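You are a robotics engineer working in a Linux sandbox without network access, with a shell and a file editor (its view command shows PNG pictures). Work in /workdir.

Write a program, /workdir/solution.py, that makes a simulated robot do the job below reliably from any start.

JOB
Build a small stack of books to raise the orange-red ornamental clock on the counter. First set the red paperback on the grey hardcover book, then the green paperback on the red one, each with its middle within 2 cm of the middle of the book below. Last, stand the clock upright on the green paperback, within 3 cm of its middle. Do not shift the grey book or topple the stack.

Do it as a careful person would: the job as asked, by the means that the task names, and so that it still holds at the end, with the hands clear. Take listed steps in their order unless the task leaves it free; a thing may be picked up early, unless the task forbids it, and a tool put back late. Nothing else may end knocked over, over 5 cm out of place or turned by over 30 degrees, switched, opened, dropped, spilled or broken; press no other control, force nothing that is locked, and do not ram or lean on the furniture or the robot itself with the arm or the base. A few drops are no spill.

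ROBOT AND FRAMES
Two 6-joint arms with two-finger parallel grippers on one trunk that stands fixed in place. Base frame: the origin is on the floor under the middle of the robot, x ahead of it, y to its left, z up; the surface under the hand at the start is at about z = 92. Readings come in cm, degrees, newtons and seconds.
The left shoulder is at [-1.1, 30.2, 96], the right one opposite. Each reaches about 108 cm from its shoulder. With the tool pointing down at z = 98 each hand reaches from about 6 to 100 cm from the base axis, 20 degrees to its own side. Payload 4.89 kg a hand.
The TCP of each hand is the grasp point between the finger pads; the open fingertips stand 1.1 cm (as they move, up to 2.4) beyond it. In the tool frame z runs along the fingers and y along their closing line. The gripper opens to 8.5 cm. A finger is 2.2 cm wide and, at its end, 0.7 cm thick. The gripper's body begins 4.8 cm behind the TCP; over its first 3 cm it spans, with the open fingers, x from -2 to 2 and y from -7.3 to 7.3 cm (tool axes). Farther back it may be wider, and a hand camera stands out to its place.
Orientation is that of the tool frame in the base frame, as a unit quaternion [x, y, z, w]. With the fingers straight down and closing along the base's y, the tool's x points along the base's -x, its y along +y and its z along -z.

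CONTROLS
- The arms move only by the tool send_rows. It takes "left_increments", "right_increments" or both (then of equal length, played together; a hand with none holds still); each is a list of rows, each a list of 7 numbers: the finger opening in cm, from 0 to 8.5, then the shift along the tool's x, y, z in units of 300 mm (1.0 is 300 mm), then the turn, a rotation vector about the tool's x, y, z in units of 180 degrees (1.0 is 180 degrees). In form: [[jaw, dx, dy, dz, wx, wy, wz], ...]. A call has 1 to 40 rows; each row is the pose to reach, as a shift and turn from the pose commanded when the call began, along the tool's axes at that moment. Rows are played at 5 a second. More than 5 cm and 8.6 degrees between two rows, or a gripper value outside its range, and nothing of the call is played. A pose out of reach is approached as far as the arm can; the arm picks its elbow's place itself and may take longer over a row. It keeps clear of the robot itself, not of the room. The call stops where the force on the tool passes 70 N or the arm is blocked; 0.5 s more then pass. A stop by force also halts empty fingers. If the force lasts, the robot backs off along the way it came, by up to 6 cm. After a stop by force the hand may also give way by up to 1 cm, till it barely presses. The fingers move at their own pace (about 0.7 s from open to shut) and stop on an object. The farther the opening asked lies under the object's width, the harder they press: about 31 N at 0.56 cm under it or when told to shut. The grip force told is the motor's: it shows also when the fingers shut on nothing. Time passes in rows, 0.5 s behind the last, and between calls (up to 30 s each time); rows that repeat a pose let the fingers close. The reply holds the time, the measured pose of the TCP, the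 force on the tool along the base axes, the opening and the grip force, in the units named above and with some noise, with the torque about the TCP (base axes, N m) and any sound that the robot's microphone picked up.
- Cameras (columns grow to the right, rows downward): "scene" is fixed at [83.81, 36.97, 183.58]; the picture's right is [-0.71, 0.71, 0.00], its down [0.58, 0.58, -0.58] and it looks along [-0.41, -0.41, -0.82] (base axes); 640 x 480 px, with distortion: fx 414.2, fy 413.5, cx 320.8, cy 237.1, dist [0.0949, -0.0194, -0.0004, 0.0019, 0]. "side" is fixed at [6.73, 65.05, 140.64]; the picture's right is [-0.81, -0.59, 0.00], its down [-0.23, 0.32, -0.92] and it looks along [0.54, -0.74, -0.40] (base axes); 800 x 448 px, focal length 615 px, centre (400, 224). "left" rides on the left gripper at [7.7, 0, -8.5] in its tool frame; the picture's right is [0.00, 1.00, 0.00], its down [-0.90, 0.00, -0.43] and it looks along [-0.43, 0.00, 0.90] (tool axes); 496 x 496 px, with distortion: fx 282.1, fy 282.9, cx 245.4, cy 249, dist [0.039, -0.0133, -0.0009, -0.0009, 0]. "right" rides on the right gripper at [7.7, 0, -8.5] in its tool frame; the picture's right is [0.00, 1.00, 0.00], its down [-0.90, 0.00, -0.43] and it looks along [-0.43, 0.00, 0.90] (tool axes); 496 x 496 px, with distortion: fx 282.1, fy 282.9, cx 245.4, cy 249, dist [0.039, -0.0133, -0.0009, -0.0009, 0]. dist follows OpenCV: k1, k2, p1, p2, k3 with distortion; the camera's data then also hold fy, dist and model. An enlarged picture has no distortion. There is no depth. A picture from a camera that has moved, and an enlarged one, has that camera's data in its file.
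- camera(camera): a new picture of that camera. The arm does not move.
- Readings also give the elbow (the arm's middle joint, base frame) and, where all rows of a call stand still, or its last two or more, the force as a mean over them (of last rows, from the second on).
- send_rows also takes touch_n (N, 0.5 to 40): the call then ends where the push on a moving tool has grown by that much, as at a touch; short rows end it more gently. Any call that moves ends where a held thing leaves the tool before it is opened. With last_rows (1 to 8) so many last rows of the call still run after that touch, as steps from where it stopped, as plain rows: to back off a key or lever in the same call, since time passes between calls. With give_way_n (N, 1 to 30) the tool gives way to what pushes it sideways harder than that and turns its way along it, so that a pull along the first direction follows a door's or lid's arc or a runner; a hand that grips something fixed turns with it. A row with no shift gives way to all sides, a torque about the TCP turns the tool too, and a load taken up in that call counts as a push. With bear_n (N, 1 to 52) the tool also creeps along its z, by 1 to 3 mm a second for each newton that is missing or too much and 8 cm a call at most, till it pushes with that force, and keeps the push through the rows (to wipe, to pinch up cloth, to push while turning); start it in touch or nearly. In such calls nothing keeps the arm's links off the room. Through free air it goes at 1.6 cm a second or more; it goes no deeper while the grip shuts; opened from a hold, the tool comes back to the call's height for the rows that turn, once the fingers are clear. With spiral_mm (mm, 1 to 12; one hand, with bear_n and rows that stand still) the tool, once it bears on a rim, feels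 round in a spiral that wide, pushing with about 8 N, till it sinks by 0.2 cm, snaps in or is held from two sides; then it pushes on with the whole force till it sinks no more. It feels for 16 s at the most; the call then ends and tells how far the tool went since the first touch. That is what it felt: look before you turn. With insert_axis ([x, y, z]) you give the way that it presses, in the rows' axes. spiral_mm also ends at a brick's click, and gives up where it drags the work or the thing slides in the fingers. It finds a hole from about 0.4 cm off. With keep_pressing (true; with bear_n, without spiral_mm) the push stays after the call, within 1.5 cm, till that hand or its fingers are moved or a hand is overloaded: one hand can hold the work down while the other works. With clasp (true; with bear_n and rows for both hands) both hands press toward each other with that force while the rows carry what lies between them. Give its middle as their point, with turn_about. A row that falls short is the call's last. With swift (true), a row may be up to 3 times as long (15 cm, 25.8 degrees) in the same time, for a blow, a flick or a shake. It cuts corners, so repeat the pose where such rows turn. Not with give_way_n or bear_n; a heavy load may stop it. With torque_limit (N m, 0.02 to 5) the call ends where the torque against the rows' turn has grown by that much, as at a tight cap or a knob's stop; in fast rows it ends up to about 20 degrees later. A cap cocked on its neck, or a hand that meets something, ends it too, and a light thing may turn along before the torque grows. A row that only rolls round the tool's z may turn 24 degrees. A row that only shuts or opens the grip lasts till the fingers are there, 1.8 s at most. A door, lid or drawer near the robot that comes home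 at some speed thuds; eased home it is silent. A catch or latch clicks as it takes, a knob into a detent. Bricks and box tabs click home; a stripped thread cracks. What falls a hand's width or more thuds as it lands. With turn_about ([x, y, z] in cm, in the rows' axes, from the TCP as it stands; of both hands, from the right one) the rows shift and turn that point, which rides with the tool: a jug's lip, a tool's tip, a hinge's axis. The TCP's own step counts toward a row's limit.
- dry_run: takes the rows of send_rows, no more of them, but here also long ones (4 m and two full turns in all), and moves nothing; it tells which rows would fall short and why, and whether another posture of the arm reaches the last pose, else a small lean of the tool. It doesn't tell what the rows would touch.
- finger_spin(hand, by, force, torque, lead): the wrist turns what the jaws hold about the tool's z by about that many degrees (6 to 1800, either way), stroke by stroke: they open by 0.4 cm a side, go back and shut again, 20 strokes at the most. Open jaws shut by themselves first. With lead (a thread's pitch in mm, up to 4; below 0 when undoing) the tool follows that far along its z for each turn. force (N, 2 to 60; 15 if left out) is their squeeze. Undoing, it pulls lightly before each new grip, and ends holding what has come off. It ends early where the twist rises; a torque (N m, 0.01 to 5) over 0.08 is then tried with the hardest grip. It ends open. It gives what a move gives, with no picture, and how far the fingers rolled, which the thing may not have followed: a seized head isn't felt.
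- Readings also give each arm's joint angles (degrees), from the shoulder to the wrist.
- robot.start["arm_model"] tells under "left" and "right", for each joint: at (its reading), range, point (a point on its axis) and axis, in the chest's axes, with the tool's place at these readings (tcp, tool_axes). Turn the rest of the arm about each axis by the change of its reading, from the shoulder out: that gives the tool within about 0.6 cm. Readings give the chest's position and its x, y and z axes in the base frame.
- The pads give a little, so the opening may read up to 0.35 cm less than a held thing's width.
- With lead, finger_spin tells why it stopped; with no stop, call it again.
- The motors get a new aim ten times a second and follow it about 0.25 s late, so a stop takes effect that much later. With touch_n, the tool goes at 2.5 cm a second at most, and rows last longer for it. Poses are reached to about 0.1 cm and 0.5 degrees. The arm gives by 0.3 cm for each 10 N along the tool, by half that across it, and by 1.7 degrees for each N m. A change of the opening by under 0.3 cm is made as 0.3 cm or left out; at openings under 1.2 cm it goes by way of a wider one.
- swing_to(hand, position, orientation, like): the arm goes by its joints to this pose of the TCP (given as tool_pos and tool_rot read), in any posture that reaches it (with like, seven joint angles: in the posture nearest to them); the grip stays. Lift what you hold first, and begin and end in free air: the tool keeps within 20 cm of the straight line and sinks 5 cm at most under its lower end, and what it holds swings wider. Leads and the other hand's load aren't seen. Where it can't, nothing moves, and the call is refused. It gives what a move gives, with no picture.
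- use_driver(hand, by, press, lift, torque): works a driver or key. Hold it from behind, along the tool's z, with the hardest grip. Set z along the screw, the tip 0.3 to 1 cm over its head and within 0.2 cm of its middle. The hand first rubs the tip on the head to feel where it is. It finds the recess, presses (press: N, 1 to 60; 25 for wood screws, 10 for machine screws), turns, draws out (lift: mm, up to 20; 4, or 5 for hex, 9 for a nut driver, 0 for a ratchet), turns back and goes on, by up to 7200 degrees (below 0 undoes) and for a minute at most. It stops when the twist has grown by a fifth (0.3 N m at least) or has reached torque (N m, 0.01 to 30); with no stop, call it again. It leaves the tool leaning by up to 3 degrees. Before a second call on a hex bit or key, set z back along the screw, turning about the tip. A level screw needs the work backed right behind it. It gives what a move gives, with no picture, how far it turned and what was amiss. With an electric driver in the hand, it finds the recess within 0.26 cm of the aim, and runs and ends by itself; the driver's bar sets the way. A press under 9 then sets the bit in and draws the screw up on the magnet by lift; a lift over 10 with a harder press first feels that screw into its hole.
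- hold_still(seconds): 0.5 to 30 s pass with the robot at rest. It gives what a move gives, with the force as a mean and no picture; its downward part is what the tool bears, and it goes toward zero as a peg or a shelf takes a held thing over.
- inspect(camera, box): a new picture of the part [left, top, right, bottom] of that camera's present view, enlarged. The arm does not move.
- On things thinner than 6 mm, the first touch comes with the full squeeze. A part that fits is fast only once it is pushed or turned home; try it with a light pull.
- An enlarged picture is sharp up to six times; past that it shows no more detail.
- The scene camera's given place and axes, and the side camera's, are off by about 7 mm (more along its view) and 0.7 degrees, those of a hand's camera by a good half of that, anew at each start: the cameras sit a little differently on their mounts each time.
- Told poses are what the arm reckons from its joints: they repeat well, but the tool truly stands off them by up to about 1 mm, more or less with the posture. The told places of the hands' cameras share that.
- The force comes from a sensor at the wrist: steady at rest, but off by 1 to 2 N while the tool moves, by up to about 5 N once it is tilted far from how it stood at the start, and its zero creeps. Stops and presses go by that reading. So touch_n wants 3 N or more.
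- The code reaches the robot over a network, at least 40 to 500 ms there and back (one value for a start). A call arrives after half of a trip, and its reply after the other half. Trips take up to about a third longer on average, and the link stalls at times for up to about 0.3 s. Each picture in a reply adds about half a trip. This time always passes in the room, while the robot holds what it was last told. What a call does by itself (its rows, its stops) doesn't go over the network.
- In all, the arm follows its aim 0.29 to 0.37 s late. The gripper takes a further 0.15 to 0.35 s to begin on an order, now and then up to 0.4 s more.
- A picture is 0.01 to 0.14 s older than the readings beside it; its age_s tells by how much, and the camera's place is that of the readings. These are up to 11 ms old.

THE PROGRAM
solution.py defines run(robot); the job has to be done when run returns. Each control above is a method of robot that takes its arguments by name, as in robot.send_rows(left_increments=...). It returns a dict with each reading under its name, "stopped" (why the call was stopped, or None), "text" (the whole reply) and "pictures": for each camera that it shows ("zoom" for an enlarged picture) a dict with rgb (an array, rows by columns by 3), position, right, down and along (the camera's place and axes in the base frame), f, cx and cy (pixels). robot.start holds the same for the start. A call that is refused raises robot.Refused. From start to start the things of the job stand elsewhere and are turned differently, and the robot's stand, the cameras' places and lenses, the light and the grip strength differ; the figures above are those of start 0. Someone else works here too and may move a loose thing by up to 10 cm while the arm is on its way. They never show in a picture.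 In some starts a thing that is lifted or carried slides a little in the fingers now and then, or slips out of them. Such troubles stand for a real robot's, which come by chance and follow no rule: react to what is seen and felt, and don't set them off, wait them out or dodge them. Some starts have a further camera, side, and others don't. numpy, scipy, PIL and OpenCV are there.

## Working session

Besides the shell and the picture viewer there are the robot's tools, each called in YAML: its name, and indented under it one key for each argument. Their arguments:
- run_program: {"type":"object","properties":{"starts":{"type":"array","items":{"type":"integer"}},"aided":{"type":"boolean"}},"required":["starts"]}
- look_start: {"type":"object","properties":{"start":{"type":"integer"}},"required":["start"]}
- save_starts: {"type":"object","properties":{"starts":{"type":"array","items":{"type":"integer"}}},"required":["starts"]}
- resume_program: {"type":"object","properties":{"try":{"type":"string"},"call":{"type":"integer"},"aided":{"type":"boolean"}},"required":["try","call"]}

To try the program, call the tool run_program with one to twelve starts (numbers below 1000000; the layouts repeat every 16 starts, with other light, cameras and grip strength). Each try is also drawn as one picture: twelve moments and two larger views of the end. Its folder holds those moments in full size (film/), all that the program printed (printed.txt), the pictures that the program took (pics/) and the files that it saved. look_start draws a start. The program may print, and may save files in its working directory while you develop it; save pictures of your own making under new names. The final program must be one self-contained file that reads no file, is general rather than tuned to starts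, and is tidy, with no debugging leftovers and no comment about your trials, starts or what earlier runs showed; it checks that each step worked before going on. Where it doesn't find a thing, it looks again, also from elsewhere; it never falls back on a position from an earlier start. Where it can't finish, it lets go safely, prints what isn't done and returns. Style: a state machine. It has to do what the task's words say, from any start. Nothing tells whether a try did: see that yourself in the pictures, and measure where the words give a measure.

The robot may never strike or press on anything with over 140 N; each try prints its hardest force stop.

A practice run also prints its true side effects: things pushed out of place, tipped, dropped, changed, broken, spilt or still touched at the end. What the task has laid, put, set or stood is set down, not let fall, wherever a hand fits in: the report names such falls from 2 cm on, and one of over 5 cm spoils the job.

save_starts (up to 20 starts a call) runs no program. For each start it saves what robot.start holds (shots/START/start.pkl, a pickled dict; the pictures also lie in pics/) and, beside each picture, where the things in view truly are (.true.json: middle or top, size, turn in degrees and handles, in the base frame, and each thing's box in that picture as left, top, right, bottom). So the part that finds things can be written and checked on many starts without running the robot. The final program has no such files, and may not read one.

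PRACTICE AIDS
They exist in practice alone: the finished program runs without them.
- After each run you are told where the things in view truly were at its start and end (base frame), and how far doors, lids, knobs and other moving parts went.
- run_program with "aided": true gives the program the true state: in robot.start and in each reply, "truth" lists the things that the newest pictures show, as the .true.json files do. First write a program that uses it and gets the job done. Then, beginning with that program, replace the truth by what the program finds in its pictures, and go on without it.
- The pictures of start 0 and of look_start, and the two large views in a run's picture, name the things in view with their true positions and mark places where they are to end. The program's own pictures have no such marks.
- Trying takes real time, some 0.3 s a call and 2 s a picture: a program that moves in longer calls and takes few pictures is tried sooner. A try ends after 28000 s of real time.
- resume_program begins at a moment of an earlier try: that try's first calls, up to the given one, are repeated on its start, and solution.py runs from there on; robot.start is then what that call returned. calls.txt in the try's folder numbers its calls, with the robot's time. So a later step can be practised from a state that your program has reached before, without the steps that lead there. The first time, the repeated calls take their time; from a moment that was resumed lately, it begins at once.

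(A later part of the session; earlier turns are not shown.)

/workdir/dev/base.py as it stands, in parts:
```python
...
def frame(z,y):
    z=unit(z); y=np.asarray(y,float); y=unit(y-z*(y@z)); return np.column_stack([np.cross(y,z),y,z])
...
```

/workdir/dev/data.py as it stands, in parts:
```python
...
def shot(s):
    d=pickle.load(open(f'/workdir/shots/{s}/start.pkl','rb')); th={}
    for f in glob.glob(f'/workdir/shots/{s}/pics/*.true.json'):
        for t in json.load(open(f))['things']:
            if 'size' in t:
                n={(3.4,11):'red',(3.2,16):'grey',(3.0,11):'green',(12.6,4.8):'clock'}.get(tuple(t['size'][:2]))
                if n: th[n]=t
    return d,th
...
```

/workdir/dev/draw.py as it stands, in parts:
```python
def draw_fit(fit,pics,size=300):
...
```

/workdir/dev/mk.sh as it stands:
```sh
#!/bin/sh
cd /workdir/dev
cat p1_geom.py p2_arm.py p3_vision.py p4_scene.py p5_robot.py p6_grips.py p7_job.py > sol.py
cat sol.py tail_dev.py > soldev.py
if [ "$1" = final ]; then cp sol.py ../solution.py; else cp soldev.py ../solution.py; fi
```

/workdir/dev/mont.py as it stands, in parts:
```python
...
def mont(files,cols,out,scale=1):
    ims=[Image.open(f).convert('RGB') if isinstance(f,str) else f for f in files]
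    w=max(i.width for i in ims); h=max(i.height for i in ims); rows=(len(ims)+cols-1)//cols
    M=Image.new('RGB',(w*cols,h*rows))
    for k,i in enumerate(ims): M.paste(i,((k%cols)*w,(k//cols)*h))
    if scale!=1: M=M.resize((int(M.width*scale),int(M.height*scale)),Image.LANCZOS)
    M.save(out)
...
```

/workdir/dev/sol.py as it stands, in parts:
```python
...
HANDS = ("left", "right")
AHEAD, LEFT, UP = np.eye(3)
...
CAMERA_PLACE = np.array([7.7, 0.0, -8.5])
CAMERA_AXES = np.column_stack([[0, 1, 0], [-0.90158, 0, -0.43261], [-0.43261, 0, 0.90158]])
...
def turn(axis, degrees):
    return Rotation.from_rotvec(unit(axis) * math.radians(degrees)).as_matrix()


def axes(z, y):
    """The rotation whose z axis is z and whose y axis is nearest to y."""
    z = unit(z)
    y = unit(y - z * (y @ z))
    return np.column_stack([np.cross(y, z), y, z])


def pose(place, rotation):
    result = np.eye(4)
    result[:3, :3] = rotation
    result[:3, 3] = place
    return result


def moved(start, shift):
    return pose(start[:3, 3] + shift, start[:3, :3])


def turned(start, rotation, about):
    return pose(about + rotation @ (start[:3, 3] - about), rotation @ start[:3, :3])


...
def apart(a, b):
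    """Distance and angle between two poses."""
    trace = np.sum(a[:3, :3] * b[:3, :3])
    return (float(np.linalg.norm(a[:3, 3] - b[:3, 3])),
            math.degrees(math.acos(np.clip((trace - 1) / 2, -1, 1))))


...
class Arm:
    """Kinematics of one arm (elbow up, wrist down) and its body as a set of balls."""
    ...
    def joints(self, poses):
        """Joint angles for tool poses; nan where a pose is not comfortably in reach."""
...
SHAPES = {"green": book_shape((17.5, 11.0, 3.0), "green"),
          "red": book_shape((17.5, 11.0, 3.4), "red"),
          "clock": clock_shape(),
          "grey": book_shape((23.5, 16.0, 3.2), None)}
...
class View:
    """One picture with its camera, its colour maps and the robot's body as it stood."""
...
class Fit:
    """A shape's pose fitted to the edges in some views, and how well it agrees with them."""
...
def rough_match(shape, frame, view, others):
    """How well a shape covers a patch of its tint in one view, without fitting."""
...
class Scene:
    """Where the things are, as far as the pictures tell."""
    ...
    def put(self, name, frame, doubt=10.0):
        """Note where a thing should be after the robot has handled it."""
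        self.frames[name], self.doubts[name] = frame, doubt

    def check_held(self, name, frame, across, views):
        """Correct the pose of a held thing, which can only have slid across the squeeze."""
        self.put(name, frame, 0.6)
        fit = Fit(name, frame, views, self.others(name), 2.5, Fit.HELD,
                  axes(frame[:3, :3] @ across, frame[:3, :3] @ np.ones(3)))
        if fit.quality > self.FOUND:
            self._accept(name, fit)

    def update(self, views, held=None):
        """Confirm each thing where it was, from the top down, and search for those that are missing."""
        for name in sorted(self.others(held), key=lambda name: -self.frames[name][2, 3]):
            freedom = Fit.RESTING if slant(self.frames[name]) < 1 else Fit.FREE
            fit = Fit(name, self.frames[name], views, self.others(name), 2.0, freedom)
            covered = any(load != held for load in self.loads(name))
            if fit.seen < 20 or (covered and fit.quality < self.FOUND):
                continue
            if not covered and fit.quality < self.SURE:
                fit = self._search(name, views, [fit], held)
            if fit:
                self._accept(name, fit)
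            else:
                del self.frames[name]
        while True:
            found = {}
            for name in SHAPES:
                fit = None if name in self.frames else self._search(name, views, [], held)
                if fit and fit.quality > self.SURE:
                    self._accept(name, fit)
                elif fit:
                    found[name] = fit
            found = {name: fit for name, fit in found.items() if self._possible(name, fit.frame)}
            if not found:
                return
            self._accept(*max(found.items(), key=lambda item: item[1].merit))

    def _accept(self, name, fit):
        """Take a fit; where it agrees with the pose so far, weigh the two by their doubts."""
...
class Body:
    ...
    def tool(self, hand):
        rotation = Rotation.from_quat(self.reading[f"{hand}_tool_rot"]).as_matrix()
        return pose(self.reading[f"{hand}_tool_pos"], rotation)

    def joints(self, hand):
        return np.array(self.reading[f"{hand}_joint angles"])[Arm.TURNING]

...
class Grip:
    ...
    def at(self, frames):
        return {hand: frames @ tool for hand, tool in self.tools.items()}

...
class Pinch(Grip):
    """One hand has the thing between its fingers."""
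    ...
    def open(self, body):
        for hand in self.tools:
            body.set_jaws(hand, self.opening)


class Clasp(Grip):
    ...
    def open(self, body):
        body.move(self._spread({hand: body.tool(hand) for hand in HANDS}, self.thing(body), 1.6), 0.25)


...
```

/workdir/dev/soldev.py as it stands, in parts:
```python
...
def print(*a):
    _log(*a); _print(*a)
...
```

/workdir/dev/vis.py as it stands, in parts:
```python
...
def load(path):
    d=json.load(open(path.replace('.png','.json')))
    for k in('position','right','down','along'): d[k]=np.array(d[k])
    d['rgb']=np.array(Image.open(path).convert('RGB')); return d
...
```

```bash
cd /workdir; cat dev/mont.py; ls runs/017_start12/pics | grep png | tr '\n' ' '; echo; head -30 runs/017_start13/log.txt | cut -c1-300; head -24 runs/017_start12/log.txt | cut -c1-200
```

```text
import sys
from PIL import Image
def mont(files,cols,out,scale=1):
    ims=[Image.open(f).convert('RGB') if isinstance(f,str) else f for f in files]
    w=max(i.width for i in ims); h=max(i.height for i in ims); rows=(len(ims)+cols-1)//cols
    M=Image.new('RGB',(w*cols,h*rows))
    for k,i in enumerate(ims): M.paste(i,((k%cols)*w,(k//cols)*h))
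    if scale!=1: M=M.resize((int(M.width*scale),int(M.height*scale)),Image.LANCZOS)
    M.save(out)
if __name__=='__main__':
    mont(sys.argv[4:],int(sys.argv[1]),sys.argv[3],float(sys.argv[2]))
000_left.png 000_right.png 000_scene.png 000_side.png 004_scene.png 005_right.png 006_left.png 007_side.png 014_scene.png 015_right.png 016_left.png 017_side.png 020_scene.png 021_right.png 022_left.png 023_side.png 034_scene.png 035_right.png 036_left.png 037_side.png 043_scene.png 044_right.png 045_left.png 046_side.png 062_scene.png 063_right.png 064_left.png 065_side.png 075_scene.png 076_right.png 077_left.png 078_side.png 083_scene.png 084_right.png 085_left.png 086_side.png 101_scene.png 102_right.png 103_left.png 104_side.png 114_scene.png 115_right.png 116_left.png 117_side.png 121_scene.png 122_right.png 123_left.png 124_side.png 133_scene.png 134_right.png 135_left.png 136_side.png 144_scene.png 145_right.png 146_left.png 147_side.png 152_scene.png 153_right.png 154_left.png 155_side.png 167_scene.png 168_right.png 169_left.png 170_side.png 178_scene.png 179_right.png 180_left.png 181_side.png 183_scene.png 184_right.png 185_left.png 186_side.png 191_scene.png 192_right.png 193_left.png 194_side.png 196_scene.png 197_right.png 198_left.png 199_side.png 201_scene.png 202_right.png 203_left.png 204_side.png 208_scene.png 209_right.png 210_left.png 211_side.png 213_scene.png 214_right.png 215_left.png 216_side.png 218_scene.png 219_right.png 220_left.png 221_side.png 226_scene.png 227_right.png 228_left.png 229_side.png 231_scene.png 232_right.png 233_left.png 234_side.png 241_scene.png 242_right.png 243_left.png 244_side.png 248_scene.png 249_right.png 250_left.png 251_side.png 261_scene.png 262_right.png 263_left.png 264_side.png 271_scene.png 272_right.png 273_left.png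 274_side.png 276_scene.png 277_right.png 278_left.png 279_side.png 284_scene.png 285_right.png 286_left.png 287_side.png 289_scene.png 290_right.png 291_left.png 292_side.png 299_scene.png 300_right.png 301_left.png 302_side.png 
  see #0 2.9s green (59.3 22.9 93.5) s0 q0.95/249 d0.43 e(0.6 -0.1 -0.0) | red (44.4 -28.6 100.7) s0 q0.97/208 d0.45 e(0.4 0.3 0.0) | clock (66.5 -13.5 101.3) s0 q0.90/247 d0.58 e(-0.4 0.5 0.0) | grey (48.6 1.4 93.6) s0 q0.82/488 d0.49 e(-0.2 0.4 -0.0)
CHOOSE None
   plan 0.6s red grey Pinch ['right'] cost 0.0 (180, -1) [ 0.  0. -1.]
APPROACH red
  #1 t7.4 rows 14 l[49.07, 23.3, 116.77] F[-0.7, -2.7, -3.0] w8.53  
  #2 t11.9 rows 18 r[44.36, -28.66, 115.42] F[0.0, 0.2, 0.4] w6.45  
  see #6 0.1s green (59.1 22.9 93.5) s0 q0.93/152 d0.56 e(0.4 -0.1 -0.0) | red (44.1 -28.8 100.7) s0 q0.94/134 d0.31 e(0.1 0.1 0.0) | clock (66.4 -13.6 101.3) s0 q0.86/158 d0.73 e(-0.5 0.4 -0.0) | grey (48.5 0.9 93.6) s0 q0.88/402 d0.52 e(-0.3 -0.1 -0.0)
GRASP red
  #7 t13.3 rows 1 r[44.15, -28.72, 115.43] F[0.3, 0.2, 0.2] w6.45  
  #8 t17.2 rows 16 r[44.2, -28.83, 107.89] F[0.6, 0.1, 0.8] w6.45  
  #9 t19.3 rows 3 r[44.19, -28.83, 107.9] F[0.5, 0.8, 0.6] w3.41  
CARRY red
  #10 t23.8 rows 18 r[44.17, -11.81, 112.66] F[-0.9, 0.4, -1.6] w3.56  
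  see #14 0.1s green (58.9 22.8 93.5) s0 q0.94/115 d0.55 e(0.2 -0.2 -0.0) | red (47.9 -11.9 106.6) s32 kept(0.36/133) e(-0.2 2.1 2.8) | clock (66.4 -13.7 101.3) s0 q0.79/267 d0.65 e(-0.5 0.3 -0.0) | grey (48.5 0.8 93.6) s0 q0.85/364 d0.50 e(-0.3 -0.2 -0.0)
     in hand [ 7.2 -0.   0. ] [-1.    0.01 -0.  ]
CARRY red
  #15 t27.3 rows 11 r[44.84, 0.81, 108.12] F[-1.5, 0.6, -0.2] w3.41  
  see #19 0.1s green (58.8 22.8 93.5) s0 q0.92/126 d0.51 e(0.1 -0.2 -0.0) | red (52.1 -3.6 103.0) s36 q0.78/150 d0.73 e(-0.1 0.2 0.2) | clock (66.3 -13.7 101.3) s0 q0.80/220 d0.96 e(-0.6 0.3 -0.0) | grey (48.5 0.8 93.6) s0 q0.85/314 d0.53 e(-0.3 -0.2 -0.0)
     in hand [ 9.9 -0.   0.1] [-0.89  0.45 -0.01]
CARRY red
  #20 t30.6 rows 10 r[42.59, 0.87, 109.7] F[-1.7, 1.8, -0.8] w3.41  
  see #24 0.1s green (59.1 22.8 93.5) s0 q0.88/175 d0.39 e(0.4 -0.2 -0.0) | red (50.9 0.7 104.1) s35 q0.79/180 d0.60 e(-0.0 0.0 0.1) | clock (66.2 -13.7 101.3) s0 q0.85/195 d1.05 e(-0.7 0.3 -0.0) | grey (48.5 0.8 93.6) s0 q0.80/312 d0.68 e(-0.3 -0.2 -0.0)
     in hand [10.  -0.   0.1] [-0.89  0.45 -0.01]
SET_DOWN red
  #25 t32.3 rows 2 r[42.5, 0.88, 108.5] F[-1.8, 1.7, -0.6] w3.41  
  #26 t34.7 rows 14 r[42.44, 0.88, 107.17] F[-1.6, 1.8, 0.1] w3.41 stopped in row 9 (right hand): the force on the tool changed by as much as was asked; the commanded pose now l 
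RELEASE red
  #27 t36.4 rows 3 r[42.45, 0.88, 107.15] F[-2.1, 1.7, 0.9] w6.08  
  #28 t43.1 rows 30 r[38.75, 0.91, 100.55] F[-1.0, 1.7, 1.5] w6.08  
  #29 t44.9 rows 5 r[36.79, 0.89, 107.54] F[-1.7, 1.7, 1.3] w6.04  
  see #0 3.0s green (58.6 27.5 93.5) s0 q0.95/234 d0.44 e(-0.1 -0.5 -0.0) | red (47.0 -34.0 100.8) s0 q0.94/209 d0.31 e(0.0 0.5 0.1) | clock (78.5 -13.9 101.3) s0 q0.76/223 d0.89 e(-0.4 0.3 0.0) | gre
CHOOSE None
   plan 0.6s red grey Pinch ['right'] cost 0.0 (180, -1) [ 0. -0. -1.]
APPROACH red
  #1 t7.3 rows 14 l[48.91, 27.86, 116.79] F[-2.0, -2.5, 1.2] w8.53  
  #2 t12.1 rows 20 r[47.0, -34.09, 115.37] F[0.0, -0.2, 0.0] w6.39  
  see #6 0.1s green (58.5 27.5 93.5) s0 q0.94/194 d0.45 e(-0.2 -0.5 -0.0) | red (47.1 -34.1 100.8) s0 q0.95/182 d0.30 e(0.1 0.4 0.1) | clock (78.5 -13.9 101.3) s0 q0.76/220 d1.30 e(-0.4 0.3 0.0) | gre
GRASP red
  #7 t14.0 rows 1 r[47.12, -34.04, 115.37] F[0.0, -0.3, 0.4] w6.43  
  #8 t17.8 rows 15 r[47.12, -34.14, 108.0] F[-0.1, 0.0, 0.0] w6.39  
  #9 t19.8 rows 3 r[47.12, -34.15, 108.01] F[0.0, -0.6, 0.1] w3.4  
CARRY red
  #10 t25.5 rows 19 r[45.51, -12.04, 110.23] F[-0.9, -1.0, -0.7] w3.47  
  see #14 0.1s green (58.5 27.6 93.5) s0 q0.93/194 d0.46 e(-0.2 -0.4 -0.0) | red (50.2 -15.5 102.1) s27 q0.88/199 d0.54 e(0.4 0.3 0.4) | clock (78.5 -13.8 101.3) s0 q0.76/296 d0.74 e(-0.4 0.4 0.0) | g
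     in hand [9.5 3.2 0.6] [-1.    0.03 -0.06]
CARRY red
  #15 t31.7 rows 22 r[42.75, 8.92, 109.22] F[-2.6, -1.4, -3.6] w3.47  
  see #19 2.5s green (58.5 27.7 93.5) s0 q0.90/215 d0.47 e(-0.2 -0.3 -0.0) | red (50.8 5.6 104.2) s35 q0.91/179 d0.43 e(0.1 0.2 0.5) | clock (78.5 -13.8 101.3) s0 q0.72/254 d1.24 e(-0.4 0.4 0.0) | gre
     in hand [9.5 3.3 0.6] [-1.    0.03 -0.07]
SET_DOWN red
  #20 t36.1 rows 2 r[42.73, 9.27, 107.77] F[-2.5, -1.3, -3.7] w3.47  
  #21 t38.8 rows 14 r[42.69, 9.21, 106.16] F[-2.4, -1.1, -1.6] w3.4 stopped in row 11 (right hand): the force on the tool changed by as much as was asked; the commanded pose now  
RELEASE red
  #22 t40.6 rows 3 r[42.71, 9.21, 106.16] F[-2.6, -0.8, -1.7] w6.09  
```

```bash
cd /workdir; P=runs/017_start12/pics; python3 dev/mont.py 4 0.6 /tmp/a.png $P/178_scene.png $P/179_right.png $P/180_left.png $P/181_side.png $P/191_scene.png $P/192_right.png $P/193_left.png $P/194_side.png $P/014_scene.png $P/015_right.png $P/016_left.png $P/017_side.png; cat runs/017_start12/calls.txt | sed -n 155,170p | cut -c1-200
```

```text
155 342.4 s camera
156 342.5 s camera
157 342.7 s camera
158 345.8 s send_rows
159 349.8 s send_rows
160 351.8 s send_rows
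161 357.0 s send_rows
162 357.1 s camera
163 357.3 s camera
164 357.5 s camera
165 357.6 s camera
166 361.7 s send_rows
167 361.8 s camera
168 362.0 s camera
169 362.2 s camera
170 362.4 s camera
```

View /tmp/a.png

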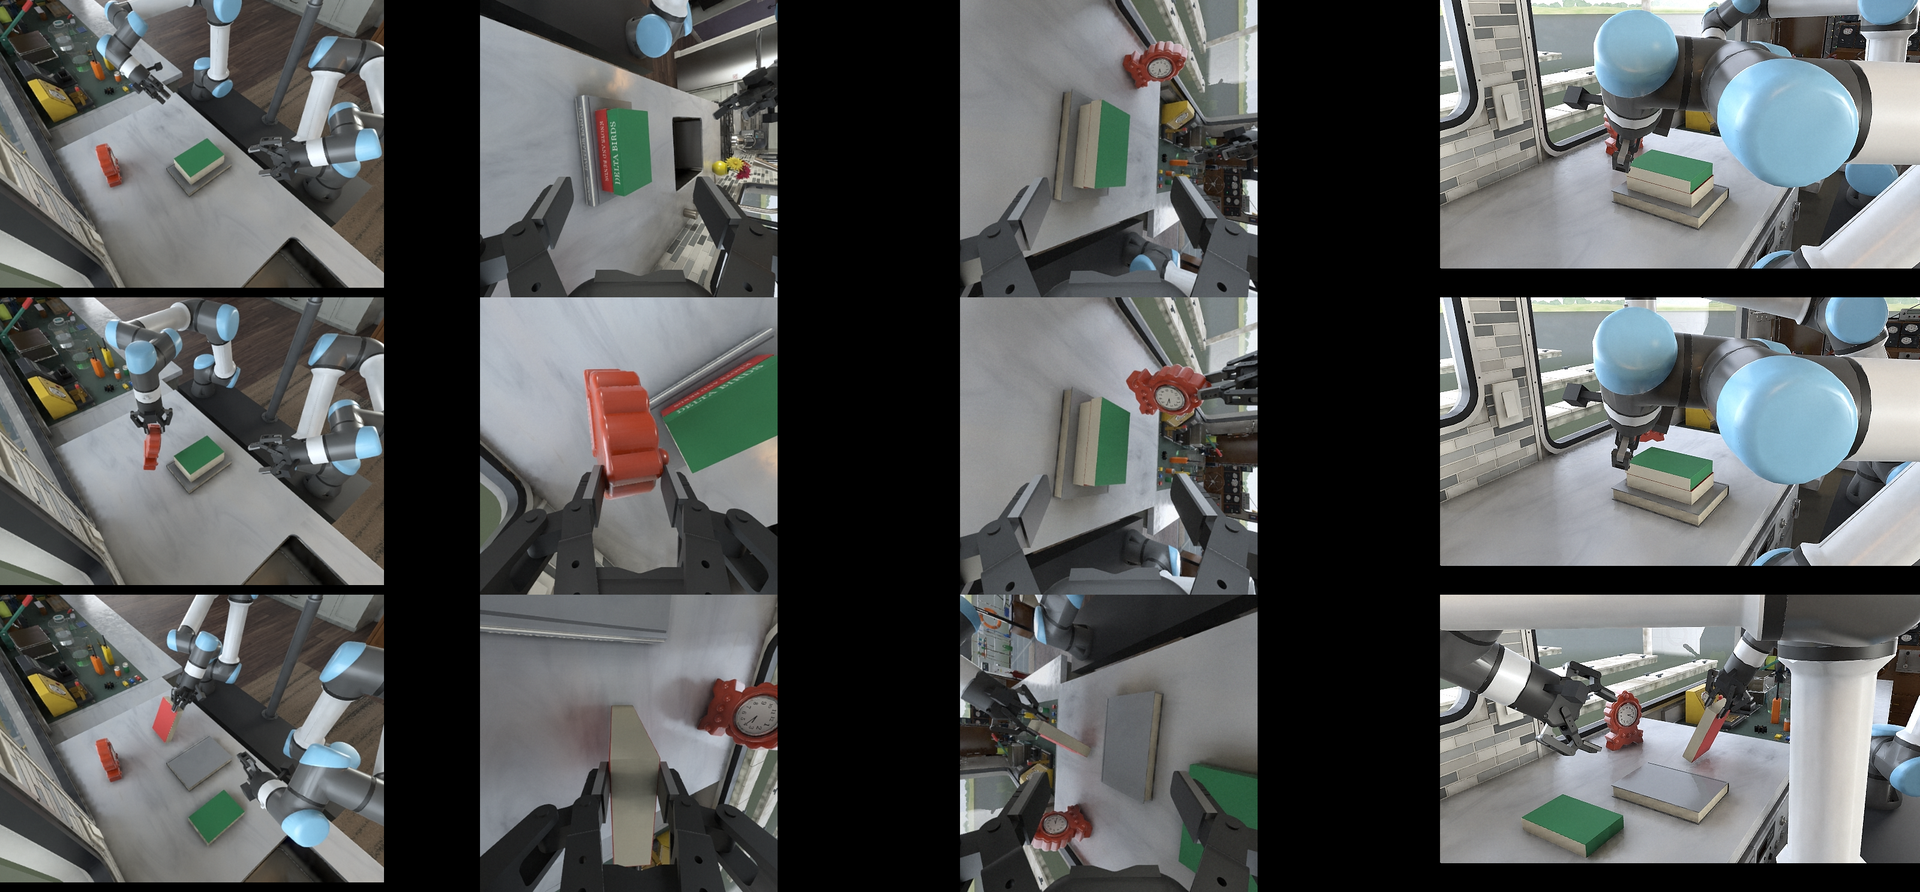

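```bash
cd /workdir; cat runs/017_start12/pics/192_right.json; echo; cat runs/017_start12/pics/191_scene.json | head -c 900; echo; cat dev/data.py dev/draw.py dev/vis.py; grep -h -A2 '^CARRY clock' runs/017_start*/log.txt | grep '  #' | grep -o 'w[0-9.]*' | tr '\n' ' '; df -h /workdir | tail -1; nproc
```

```text
{"position": [58.23, -9.32, 126.89], "right": [-0.8515, 0.5244, -0.0001], "down": [0.4728, 0.7677, 0.4326], "along": [0.2269, 0.3683, -0.9016], "f": 282.1, "cx": 245.4, "cy": 249.0, "fy": 282.9, "dist": [0.039, -0.0133, -0.0009, -0.0009, 0], "model": "radial", "age_s": 0.053}
{"position": [84.97, 47.58, 181.36], "right": [-0.784, 0.6207, 0.0], "down": [0.4824, 0.6093, -0.6293], "along": [-0.3906, -0.4934, -0.7772], "f": 399.1, "cx": 320.8, "cy": 237.1, "fy": 398.5, "dist": [0.0949, -0.0194, -0.0004, 0.0019, 0], "model": "radial", "age_s": 0.087}
import json,glob,pickle,math,numpy as np
def shot(s):
    d=pickle.load(open(f'/workdir/shots/{s}/start.pkl','rb')); th={}
    for f in glob.glob(f'/workdir/shots/{s}/pics/*.true.json'):
        for t in json.load(open(f))['things']:
            if 'size' in t:
                n={(3.4,11):'red',(3.2,16):'grey',(3.0,11):'green',(12.6,4.8):'clock'}.get(tuple(t['size'][:2]))
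                if n: th[n]=t
    return d,th
ALL=sorted(int(p.split('/')[-1]) for p in glob.glob('/workdir/shots/*'))
def draw_fit(fit,pics,size=300):
    from PIL import Image
    ims=[]
    for shift,view,scale,edges in fit._edges():
        rgb=pics[fit.views.index(view)]
        _,px,runs,nrm,border=edges; px=px+scale*fit.change[shift]
        c=view.project(fit.frame[:3,3]); R=scale*(np.linalg.norm(fit.shape.half)+3); k=size/(2*R)
        M=np.array([[k,0,-k*(c[0]-R)],[0,k,-k*(c[1]-R)]]); im=cv2.warpAffine(rgb,M,(size,size),flags=cv2.INTER_CUBIC)
        slack=math.hypot(1.2,0.15*scale)
        off,st=find_edges(fit.shape,view,edges,scale*fit.change[shift],3*slack)
        for p,r,n,b,o,s_ in zip(px,runs,nrm,border,off,st):
            a=M@np.r_[p-r*.8,1]; e=M@np.r_[p+r*.8,1]
            good=abs(o)<slack and s_>0.3
            cv2.line(im,tuple(a.round().astype(int)),tuple(e.round().astype(int)),((0,255,0) if b else (0,255,255)) if good else (0,0,255),1)
        ims.append(Image.fromarray(im))
    return ims
import json, numpy as np, cv2
from PIL import Image
def load(path):
    d=json.load(open(path.replace('.png','.json')))
    for k in('position','right','down','along'): d[k]=np.array(d[k])
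    d['rgb']=np.array(Image.open(path).convert('RGB')); return d
def proj(d,P):
    P=np.asarray(P,float); q=(P-d['position'])@np.column_stack([d['right'],d['down'],d['along']])
    x=q[...,0]/q[...,2]; y=q[...,1]/q[...,2]
    k1,k2,p1,p2,k3=d.get('dist',[0]*5); r=x*x+y*y; s=1+r*(k1+r*(k2+r*k3))
    return np.stack([d['f']*(x*s+2*p1*x*y+p2*(r+2*x*x))+d['cx'],d.get('fy',d['f'])*(y*s+p1*(r+2*y*y)+2*p2*x*y)+d['cy']],-1)
def rect(d,o,a,b,ra,rb,px=20,grid=1):
    A,B=np.meshgrid(np.arange(ra[0],ra[1],1/px),np.arange(rb[1],rb[0],-1/px))
    uv=proj(d,np.array(o)+A[...,None]*np.array(a)+B[...,None]*np.array(b)).astype(np.float32)
    im=cv2.remap(d['rgb'],uv[...,0],uv[...,1],cv2.INTER_CUBIC)
    if grid:
        for i in range(int(ra[0]),int(ra[1])+1):
            if i%grid: continue
            for j in range(int(rb[0]),int(rb[1])+1):
                if j%grid: continue
                cv2.circle(im,(int((i-ra[0])*px),int((rb[1]-j)*px)),2 if (i%(5*grid)==0 and j%(5*grid)==0) else 1,(0,255,0) if i and j else (255,255,0),-1)
    return Image.fromarray(im)
def ray(d,uv):
    K=np.array([[d['f'],0,d['cx']],[0,d.get('fy',d['f']),d['cy']],[0,0,1]])
    x,y=cv2.undistortPoints(np.array([[uv]],float),K,np.array(d.get('dist',[0]*5),float))[0,0]
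    v=d['along']+x*d['right']+y*d['down']; return v/np.linalg.norm(v)
def hit(d,uv,z):
    v=ray(d,uv); return d['position']+v*(z-d['position'][2])/v[2]
w w5.08 w w5.08 w w5.04 w w5.04 w w4.35 w w4.35 w w4.35 w w5.07 w w5.07 w w5.03 w w5.03 w w5.05 w w5.16 w w5.08 w w5.08 w w5.04 w w5.04 w w5.04 w w5.04 w w5.04 w w5.04 /dev/vda        252G  2.1G   80G   3% /
2
```

```bash
cd /workdir/dev; cat > replay.py <<'EOF'
import glob,pickle,os,re,numpy as np
from sol import *
import vis
from data import shot
def groups(run):
    fs=sorted(glob.glob(f'/workdir/runs/{run}/pics/*.png')); fs=[f for f in fs if re.search(r'/\d+_(scene|left|right|side)\.png',f)]
    n=len([f for f in fs if '/000_' in f])
    return [fs[i:i+n] for i in range(0,len(fs),n)]
def views_at(run,k,widths={}):
    """k-th look of a run (0 = start)"""
    d,_=shot(0); pics={re.search(r'_(\w+)\.png$',os.path.basename(f)).group(1):vis.load(f) for f in groups(run)[k]}
    balls=[];tools={}
    st=f'/workdir/runs/{run}/see{k}.pkl'; st=pickle.load(open(st,'rb')) if os.path.exists(st) else None
    for h in HANDS:
        p=pics[h]; R=np.column_stack([p['right'],p['down'],p['along']])@CAMERA_AXES.T
        R=Rotation.from_matrix(R).as_matrix(); T=pose(p['position']-R@CAMERA_PLACE,R); tools[h]=T
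        a=Arm(h,d); c,r=a.balls(np.nan_to_num(a.joints(T)),widths.get(h,8.5)); balls.append((c[0],r))
    balls=st['balls'] if st else [np.concatenate(x) for x in zip(*balls)]
    return [View(p,c in HANDS,balls) for c,p in pics.items()],[p['rgb'] for p in pics.values()],tools,st
def which(run,num): return next(i for i,g in enumerate(groups(run)) if any(f'/{num:03d}_' in f for f in g))
EOF
python3 - <<'EOF'
import re
s=open('p4_scene.py').read()
old=s[s.index('    def check_held'):s.index('    def update')]
new='''    def check_held(self, name, frame, grip, views):
        """Find a held thing, which can only have slid and turned across the squeeze; tells whether it shows."""
        self.put(name, frame, 0.6)
        others, basis = self.others(name), frame[:3, :3] @ axes(grip.across, np.ones(3))
        fits = [Fit(name, frame, views, others, 2.5, Fit.HELD, basis)]
        if fits[0].quality < self.SURE:
            pivot = np.mean([tool[:3, 3] for tool in grip.at(frame).values()], 0)
            guesses = [moved(turned(frame, turn(basis[:, 2], spin), pivot), basis[:, :2] @ shift)
                       for spin in range(-60, 61, 20) for shift in itertools.product(range(-6, 7, 2), repeat=2)]
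            guesses.sort(key=lambda guess: -sum(rough_match(SHAPES[name], guess, view, others) for view in views))
            fits += [Fit(name, guess, views, others, 2.5, Fit.HELD, basis) for guess in guesses[:6]]
        best = max(fits, key=lambda fit: fit.merit)
        if best.quality > self.FOUND:
            self._accept(name, best)
        return best.quality > self.FOUND or fits[0].seen < 40

'''
s=s.replace(old,new); open('p4_scene.py','w').write(s)
EOF
./mk.sh; cat > t_held.py <<'EOF'
from replay import *
import time,draw,mont
ims=[]
def test(run,num,name,hand,inhand,z,y,w,truth):
    views,rgb,tools,_=views_at(run,which(run,num),{hand:w})
    best=None
    for sy in (1,-1):
        g=Pinch({hand:pose(inhand,axes(np.array(z,float),sy*np.array(y,float)))},UP,w,w,0)
        F=tools[hand]@np.linalg.inv(g.tools[hand]); sc=Scene(); t=time.time(); acc=[]
        a0=sc._accept; sc._accept=lambda n,f:(acc.append(f),a0(n,f))
        ok=sc.check_held(name,F,g,views); print(run,num,ok,sc.frames[name][:3,3].round(1),truth,'turn %.0f'%apart(F,sc.frames[name])[1],[round(f.quality,2) for f in acc],'%.1fs'%(time.time()-t))
        if acc: ims.extend(draw.draw_fit(acc[0],rgb,220))
test('017_start12',191,'clock','right',[6.3,0,0],[-1,0,0],[0,0,1],4.35,(63.5,-4.7,108.8))
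test('017_start12',196,'clock','right',[6.3,0,0],[-1,0,0],[0,0,1],4.35,(50.4,3.7,110.1))
test('017_start12',201,'clock','right',[6.3,0,0],[-1,0,0],[0,0,1],4.35,(43.4,7.9,110.1))
test('017_start13',14,'red','right',[7.2,0,0],[-1,0,0],[0,0,1],3.4,(48.1,-14.0,103.8))
mont.mont(ims,8,'/tmp/a.png')
EOF
python3 t_held.py
```

```text
017_start12 191 False [ 62.3  -2.8 112.1] (63.5, -4.7, 108.8) turn 0 [] 0.7s
017_start12 191 False [ 62.3  -2.8 112.1] (63.5, -4.7, 108.8) turn 0 [] 0.7s
017_start12 196 False [ 49.5   5.9 113.3] (50.4, 3.7, 110.1) turn 0 [] 0.7s
017_start12 196 False [ 49.5   5.9 113.3] (50.4, 3.7, 110.1) turn 0 [] 0.6s
017_start12 201 False [ 42.5  10.  113.4] (43.4, 7.9, 110.1) turn 0 [] 0.7s
017_start12 201 False [ 42.5  10.  113.4] (43.4, 7.9, 110.1) turn 0 [] 0.7s
017_start13 14 False [ 48.  -11.8 106.5] (48.1, -14.0, 103.8) turn 0 [] 0.5s
017_start13 14 False [ 48.  -11.8 106.5] (48.1, -14.0, 103.8) turn 0 [] 0.5sTraceback (most recent call last):
  File "/workdir/dev/t_held.py", line 17, in <module>
    mont.mont(ims,8,'/tmp/a.png')
    ~~~~~~~~~^^^^^^^^^^^^^^^^^^^^
  File "/workdir/dev/mont.py", line 5, in mont
    w=max(i.width for i in ims); h=max(i.height for i in ims); rows=(len(ims)+cols-1)//cols
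ValueError: max() iterable argument is empty
```

```bash
cd /workdir/dev; cat > t_h2.py <<'EOF'
from replay import *
import draw,mont
run='017_start13'; views,rgb,tools,_=views_at(run,which(run,14),{'right':3.4})
print(tools['right'].round(2), groups(run)[which(run,14)])
ims=[]
for sy in (1,-1):
    g=Pinch({'right':pose([7.2,0,0],axes(np.array([-1.,0,0]),sy*UP))},UP,3,3,0)
    frame=tools['right']@np.linalg.inv(g.tools['right']); basis=frame[:3,:3]@axes(g.across,np.ones(3)); pivot=tools['right'][:3,3]
    P=[(spin,shift) for spin in range(-60, 61, 20) for shift in itertools.product(range(-6, 7, 2), repeat=2)]
    G=[moved(turned(frame, turn(basis[:, 2], spin), pivot), basis[:, :2] @ shift) for spin,shift in P]
    S=np.array([[rough_match(SHAPES['red'],x,v,{}) for v in views] for x in G])
    for i in np.argsort(-S.sum(1))[:4]:
        f=Fit('red',G[i],views,{},2.5,Fit.HELD,basis); print(P[i],S[i].round(2),G[i][:3,3].round(1),f.frame[:3,3].round(1),round(f.quality,2))
    ims+=draw.draw_fit(f,rgb,300)
mont.mont(ims,4,'/tmp/a.png')
EOF
python3 t_h2.py
```

```text
[[ 1.0000e-02  8.5000e-01  5.2000e-01  4.4270e+01]
 [ 1.0000e+00 -1.0000e-02  0.0000e+00 -1.1820e+01]
 [ 1.0000e-02  5.2000e-01 -8.5000e-01  1.1264e+02]
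 [ 0.0000e+00  0.0000e+00  0.0000e+00  1.0000e+00]] ['/workdir/runs/017_start13/pics/014_scene.png', '/workdir/runs/017_start13/pics/015_right.png', '/workdir/runs/017_start13/pics/016_left.png', '/workdir/runs/017_start13/pics/017_side.png']
(-60, (2, -6)) [ 0.15  0.   -0.02  0.28] [ 47.6 -12.4 107.2] [ 47.1 -13.7 108.1] 0.32
(-60, (0, -6)) [ 0.1   0.   -0.07  0.34] [ 48.4 -13.8 105.9] [ 47.1 -13.6 108. ] 0.35
(-60, (2, -2)) [0.04 0.   0.05 0.26] [ 46.1 -15.2 109.6] [ 45.1 -16.6 111.2] 0.11
(-60, (-6, -6)) [ 0.01  0.   -0.1   0.41] [ 50.6 -18.  102.3] [ 49.  -15.4 104.8] 0.22Traceback (most recent call last):
  File "/workdir/dev/t_h2.py", line 14, in <module>
    ims+=draw.draw_fit(f,rgb,300)
         ~~~~~~~~~~~~~^^^^^^^^^^^
  File "/workdir/dev/draw.py", line 7, in draw_fit
    c=view.project(fit.frame[:3,3]); R=scale*(np.linalg.norm(fit.shape.half)+3); k=size/(2*R)
                                              ^^
NameError: name 'np' is not defined
```

```bash
cd /workdir/dev; sed -i '1i from sol import *' draw.py; cat >> t_h2.py <<'EOF'
D=np.array([np.linalg.norm(x[:3,3]-[48.1,-14,103.8])+0.1*abs(p[0]) for x,p in zip(G,P)])
ims=[]
for i in np.argsort(D)[:2]:
    f=Fit('red',G[i],views,{},2.5,Fit.HELD,basis); print(P[i],S[i].round(2),G[i][:3,3].round(1),f.frame[:3,3].round(1),round(f.quality,2))
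    ims+=draw.draw_fit(f,rgb,300)
mont.mont(ims,4,'/tmp/a.png')
EOF
python3 t_h2.py | tail -7
```

```text
(-60, (-6, -6)) [ 0.01  0.   -0.1   0.41] [ 50.6 -18.  102.3] [ 49.  -15.4 104.8] 0.22
(40, (-2, 4)) [0.   0.   0.   0.43] [ 46.4 -12.2 109.1] [ 46.8 -12.2 108.5] 0.4
(60, (-6, 2)) [-0.04  0.16 -0.03  0.32] [ 47.6 -12.4 107.2] [ 47.1 -13.4 108. ] 0.2
(60, (-4, 0)) [-0.12  0.13 -0.05  0.42] [ 47.6 -15.2 107.1] [ 47.6 -15.1 107.1] 0.2
(60, (-4, 6)) [0.   0.   0.04 0.34] [ 45.4 -11.  110.8] [ 47.  -11.2 108.2] 0.31
(0, (0, -4)) [-0.16  0.   -0.08  0.3 ] [ 49.5 -14.6 104.1] [ 48.5 -13.8 105.6] 0.5
(0, (0, -2)) [-0.16  0.   -0.06  0.29] [ 48.8 -13.2 105.3] [ 48.8 -13.2 105.2] 0.41
```

View /tmp/a.png

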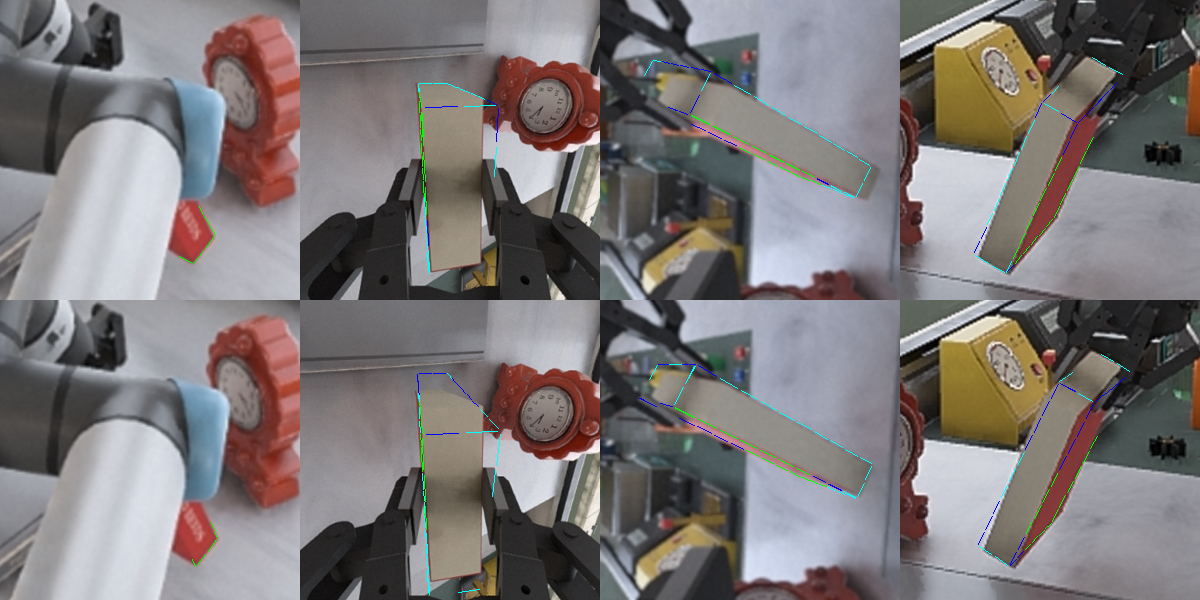

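```bash
cd /workdir/dev; cat > t_h2.py <<'EOF'
from replay import *
import draw,mont,time
ims=[]
def test(run,num,name,d,w,truth,sys=(1,-1)):
  views,rgb,tools,_=views_at(run,which(run,num),{'right':w})
  for sy in sys:
    g=Pinch({'right':pose([d,0,0],axes(np.array([-1.,0,0]),sy*UP))},UP,3,3,0)
    frame=tools['right']@np.linalg.inv(g.tools['right']); basis=frame[:3,:3]@axes(g.across,np.ones(3)); pivot=tools['right'][:3,3]
    P=[(spin,shift) for spin in range(-40, 41, 20) for shift in itertools.product(np.arange(-4.5, 5, 1.5), repeat=2)]
    G=[moved(turned(frame, turn(basis[:, 2], spin), pivot), basis[:, :2] @ shift) for spin,shift in P]
    t=time.time(); fs=[Fit(name,x,views,{},1.1,(2,2,0.2,3,3,15),basis) for x in G]
    print(run,num,sy,truth,'%.1fs'%(time.time()-t))
    o=np.argsort([-f.merit for f in fs])
    for i in o[[0,1,3,8]]:
        f=fs[i]; print('   ',P[i][0],np.array(P[i][1]),f.frame[:3,3].round(1),round(f.quality,2),round(f.seen),np.degrees(Rotation.from_matrix(frame[:3,:3].T@f.frame[:3,:3]).as_rotvec()).round(1))
    if fs[o[0]].quality>0.55: ims.extend(draw.draw_fit(fs[o[0]],rgb,300))
test('017_start13',14,'red',7.2,3.4,(48.1,-14.0,103.8))
test('017_start12',191,'clock',6.3,4.35,(63.5,-4.7,108.8))
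test('017_start12',196,'clock',6.3,4.35,(50.4,3.7,110.1))
mont.mont(ims,6,'/tmp/a.png')
EOF
python3 t_h2.py
```

```text
017_start13 14 1 (48.1, -14.0, 103.8) 3.5s
    -20 [-3.  -1.5] [ 48.9 -13.8 104.5] 0.33 179 [  1.9  -7.6 -18.4]
    -20 [-4.5 -3. ] [ 49.1 -14.3 104.1] 0.3 176 [  1.4  -7.5 -15.9]
    -20 [-4.5 -4.5] [ 49.3 -13.3 103.9] 0.28 183 [  1.9  -7.4 -18.3]
    -40 [ 1.5 -4.5] [ 47.8 -13.2 106.6] 0.27 137 [  3.9  -5.  -45.7]
017_start13 14 -1 (48.1, -14.0, 103.8) 3.7s
    20 [-3.  3.] [ 47.7 -10.  106.4] 0.69 144 [ 1.3  7.9 12.9]
    0 [-3.  3.] [ 47.6  -8.7 106.4] 0.65 147 [1.  8.1 4.8]
    0 [-4.5 -1.5] [ 48.7 -10.7 104.5] 0.63 177 [1.1 8.1 9.7]
    0 [-4.5  0. ] [ 48.7  -9.6 104.6] 0.55 184 [ 1.2  8.  11.1]
017_start12 191 1 (63.5, -4.7, 108.8) 4.0s
    0 [-1.5 -1.5] [ 62.4  -2.8 109.6] 0.41 212 [-0.6 -3.5  4.4]
    0 [-1.5 -3. ] [ 62.1  -3.2 108.9] 0.41 204 [-1.  -2.7  0. ]
    20 [-3.  0.] [ 62.6  -2.2 110. ] 0.34 255 [-3.4 -5.5 16.1]
    40 [-4.5 -1.5] [ 61.9  -3.4 109.5] 0.3 210 [-2.1 -3.9 48. ]
017_start12 191 -1 (63.5, -4.7, 108.8) 3.8s
    0 [-1.5 -1.5] [ 62.2  -3.  109.2] 0.38 180 [ 0.8  3.  -1.4]
    0 [ 0.  -1.5] [ 62.8  -1.9 111.5] 0.37 182 [0.8 2.8 1. ]
    0 [1.5 0. ] [ 62.9  -1.9 111.6] 0.36 146 [0.5 3.9 0.4]
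    20 [-4.5  1.5] [ 61.   -4.9 111. ] 0.29 167 [ 1.5  2.1 20.8]
017_start12 196 1 (50.4, 3.7, 110.1) 4.1s
    0 [-1.5 -1.5] [ 49.3   5.2 110.3] 0.43 224 [ 0.4 -3.4 -1.1]
    0 [-1.5 -3. ] [ 49.3   5.3 110.1] 0.39 233 [-0.1 -3.3  0.7]
    0 [-1.5  0. ] [ 50.2   6.4 111.5] 0.36 217 [ 1.6 -3.4 -3.6]
    0 [-1.5 -4.5] [ 48.3   4.2 109.2] 0.32 233 [-0.5  0.2  0.6]
017_start12 196 -1 (50.4, 3.7, 110.1) 3.8s
    0 [-1.5 -1.5] [ 49.4   5.4 110.5] 0.43 215 [0.4 3.2 0.3]
    0 [-3.  -1.5] [ 49.3   5.3 110.1] 0.37 165 [-0.5  1.6 -0.4]
    20 [-3.  -1.5] [ 50.    6.3 110.6] 0.35 152 [1.9 1.3 8.6]
    -40 [ 4.5 -4.5] [ 50.6   7.  114.7] 0.34 146 [ -3.4   1.1 -42.7]
```

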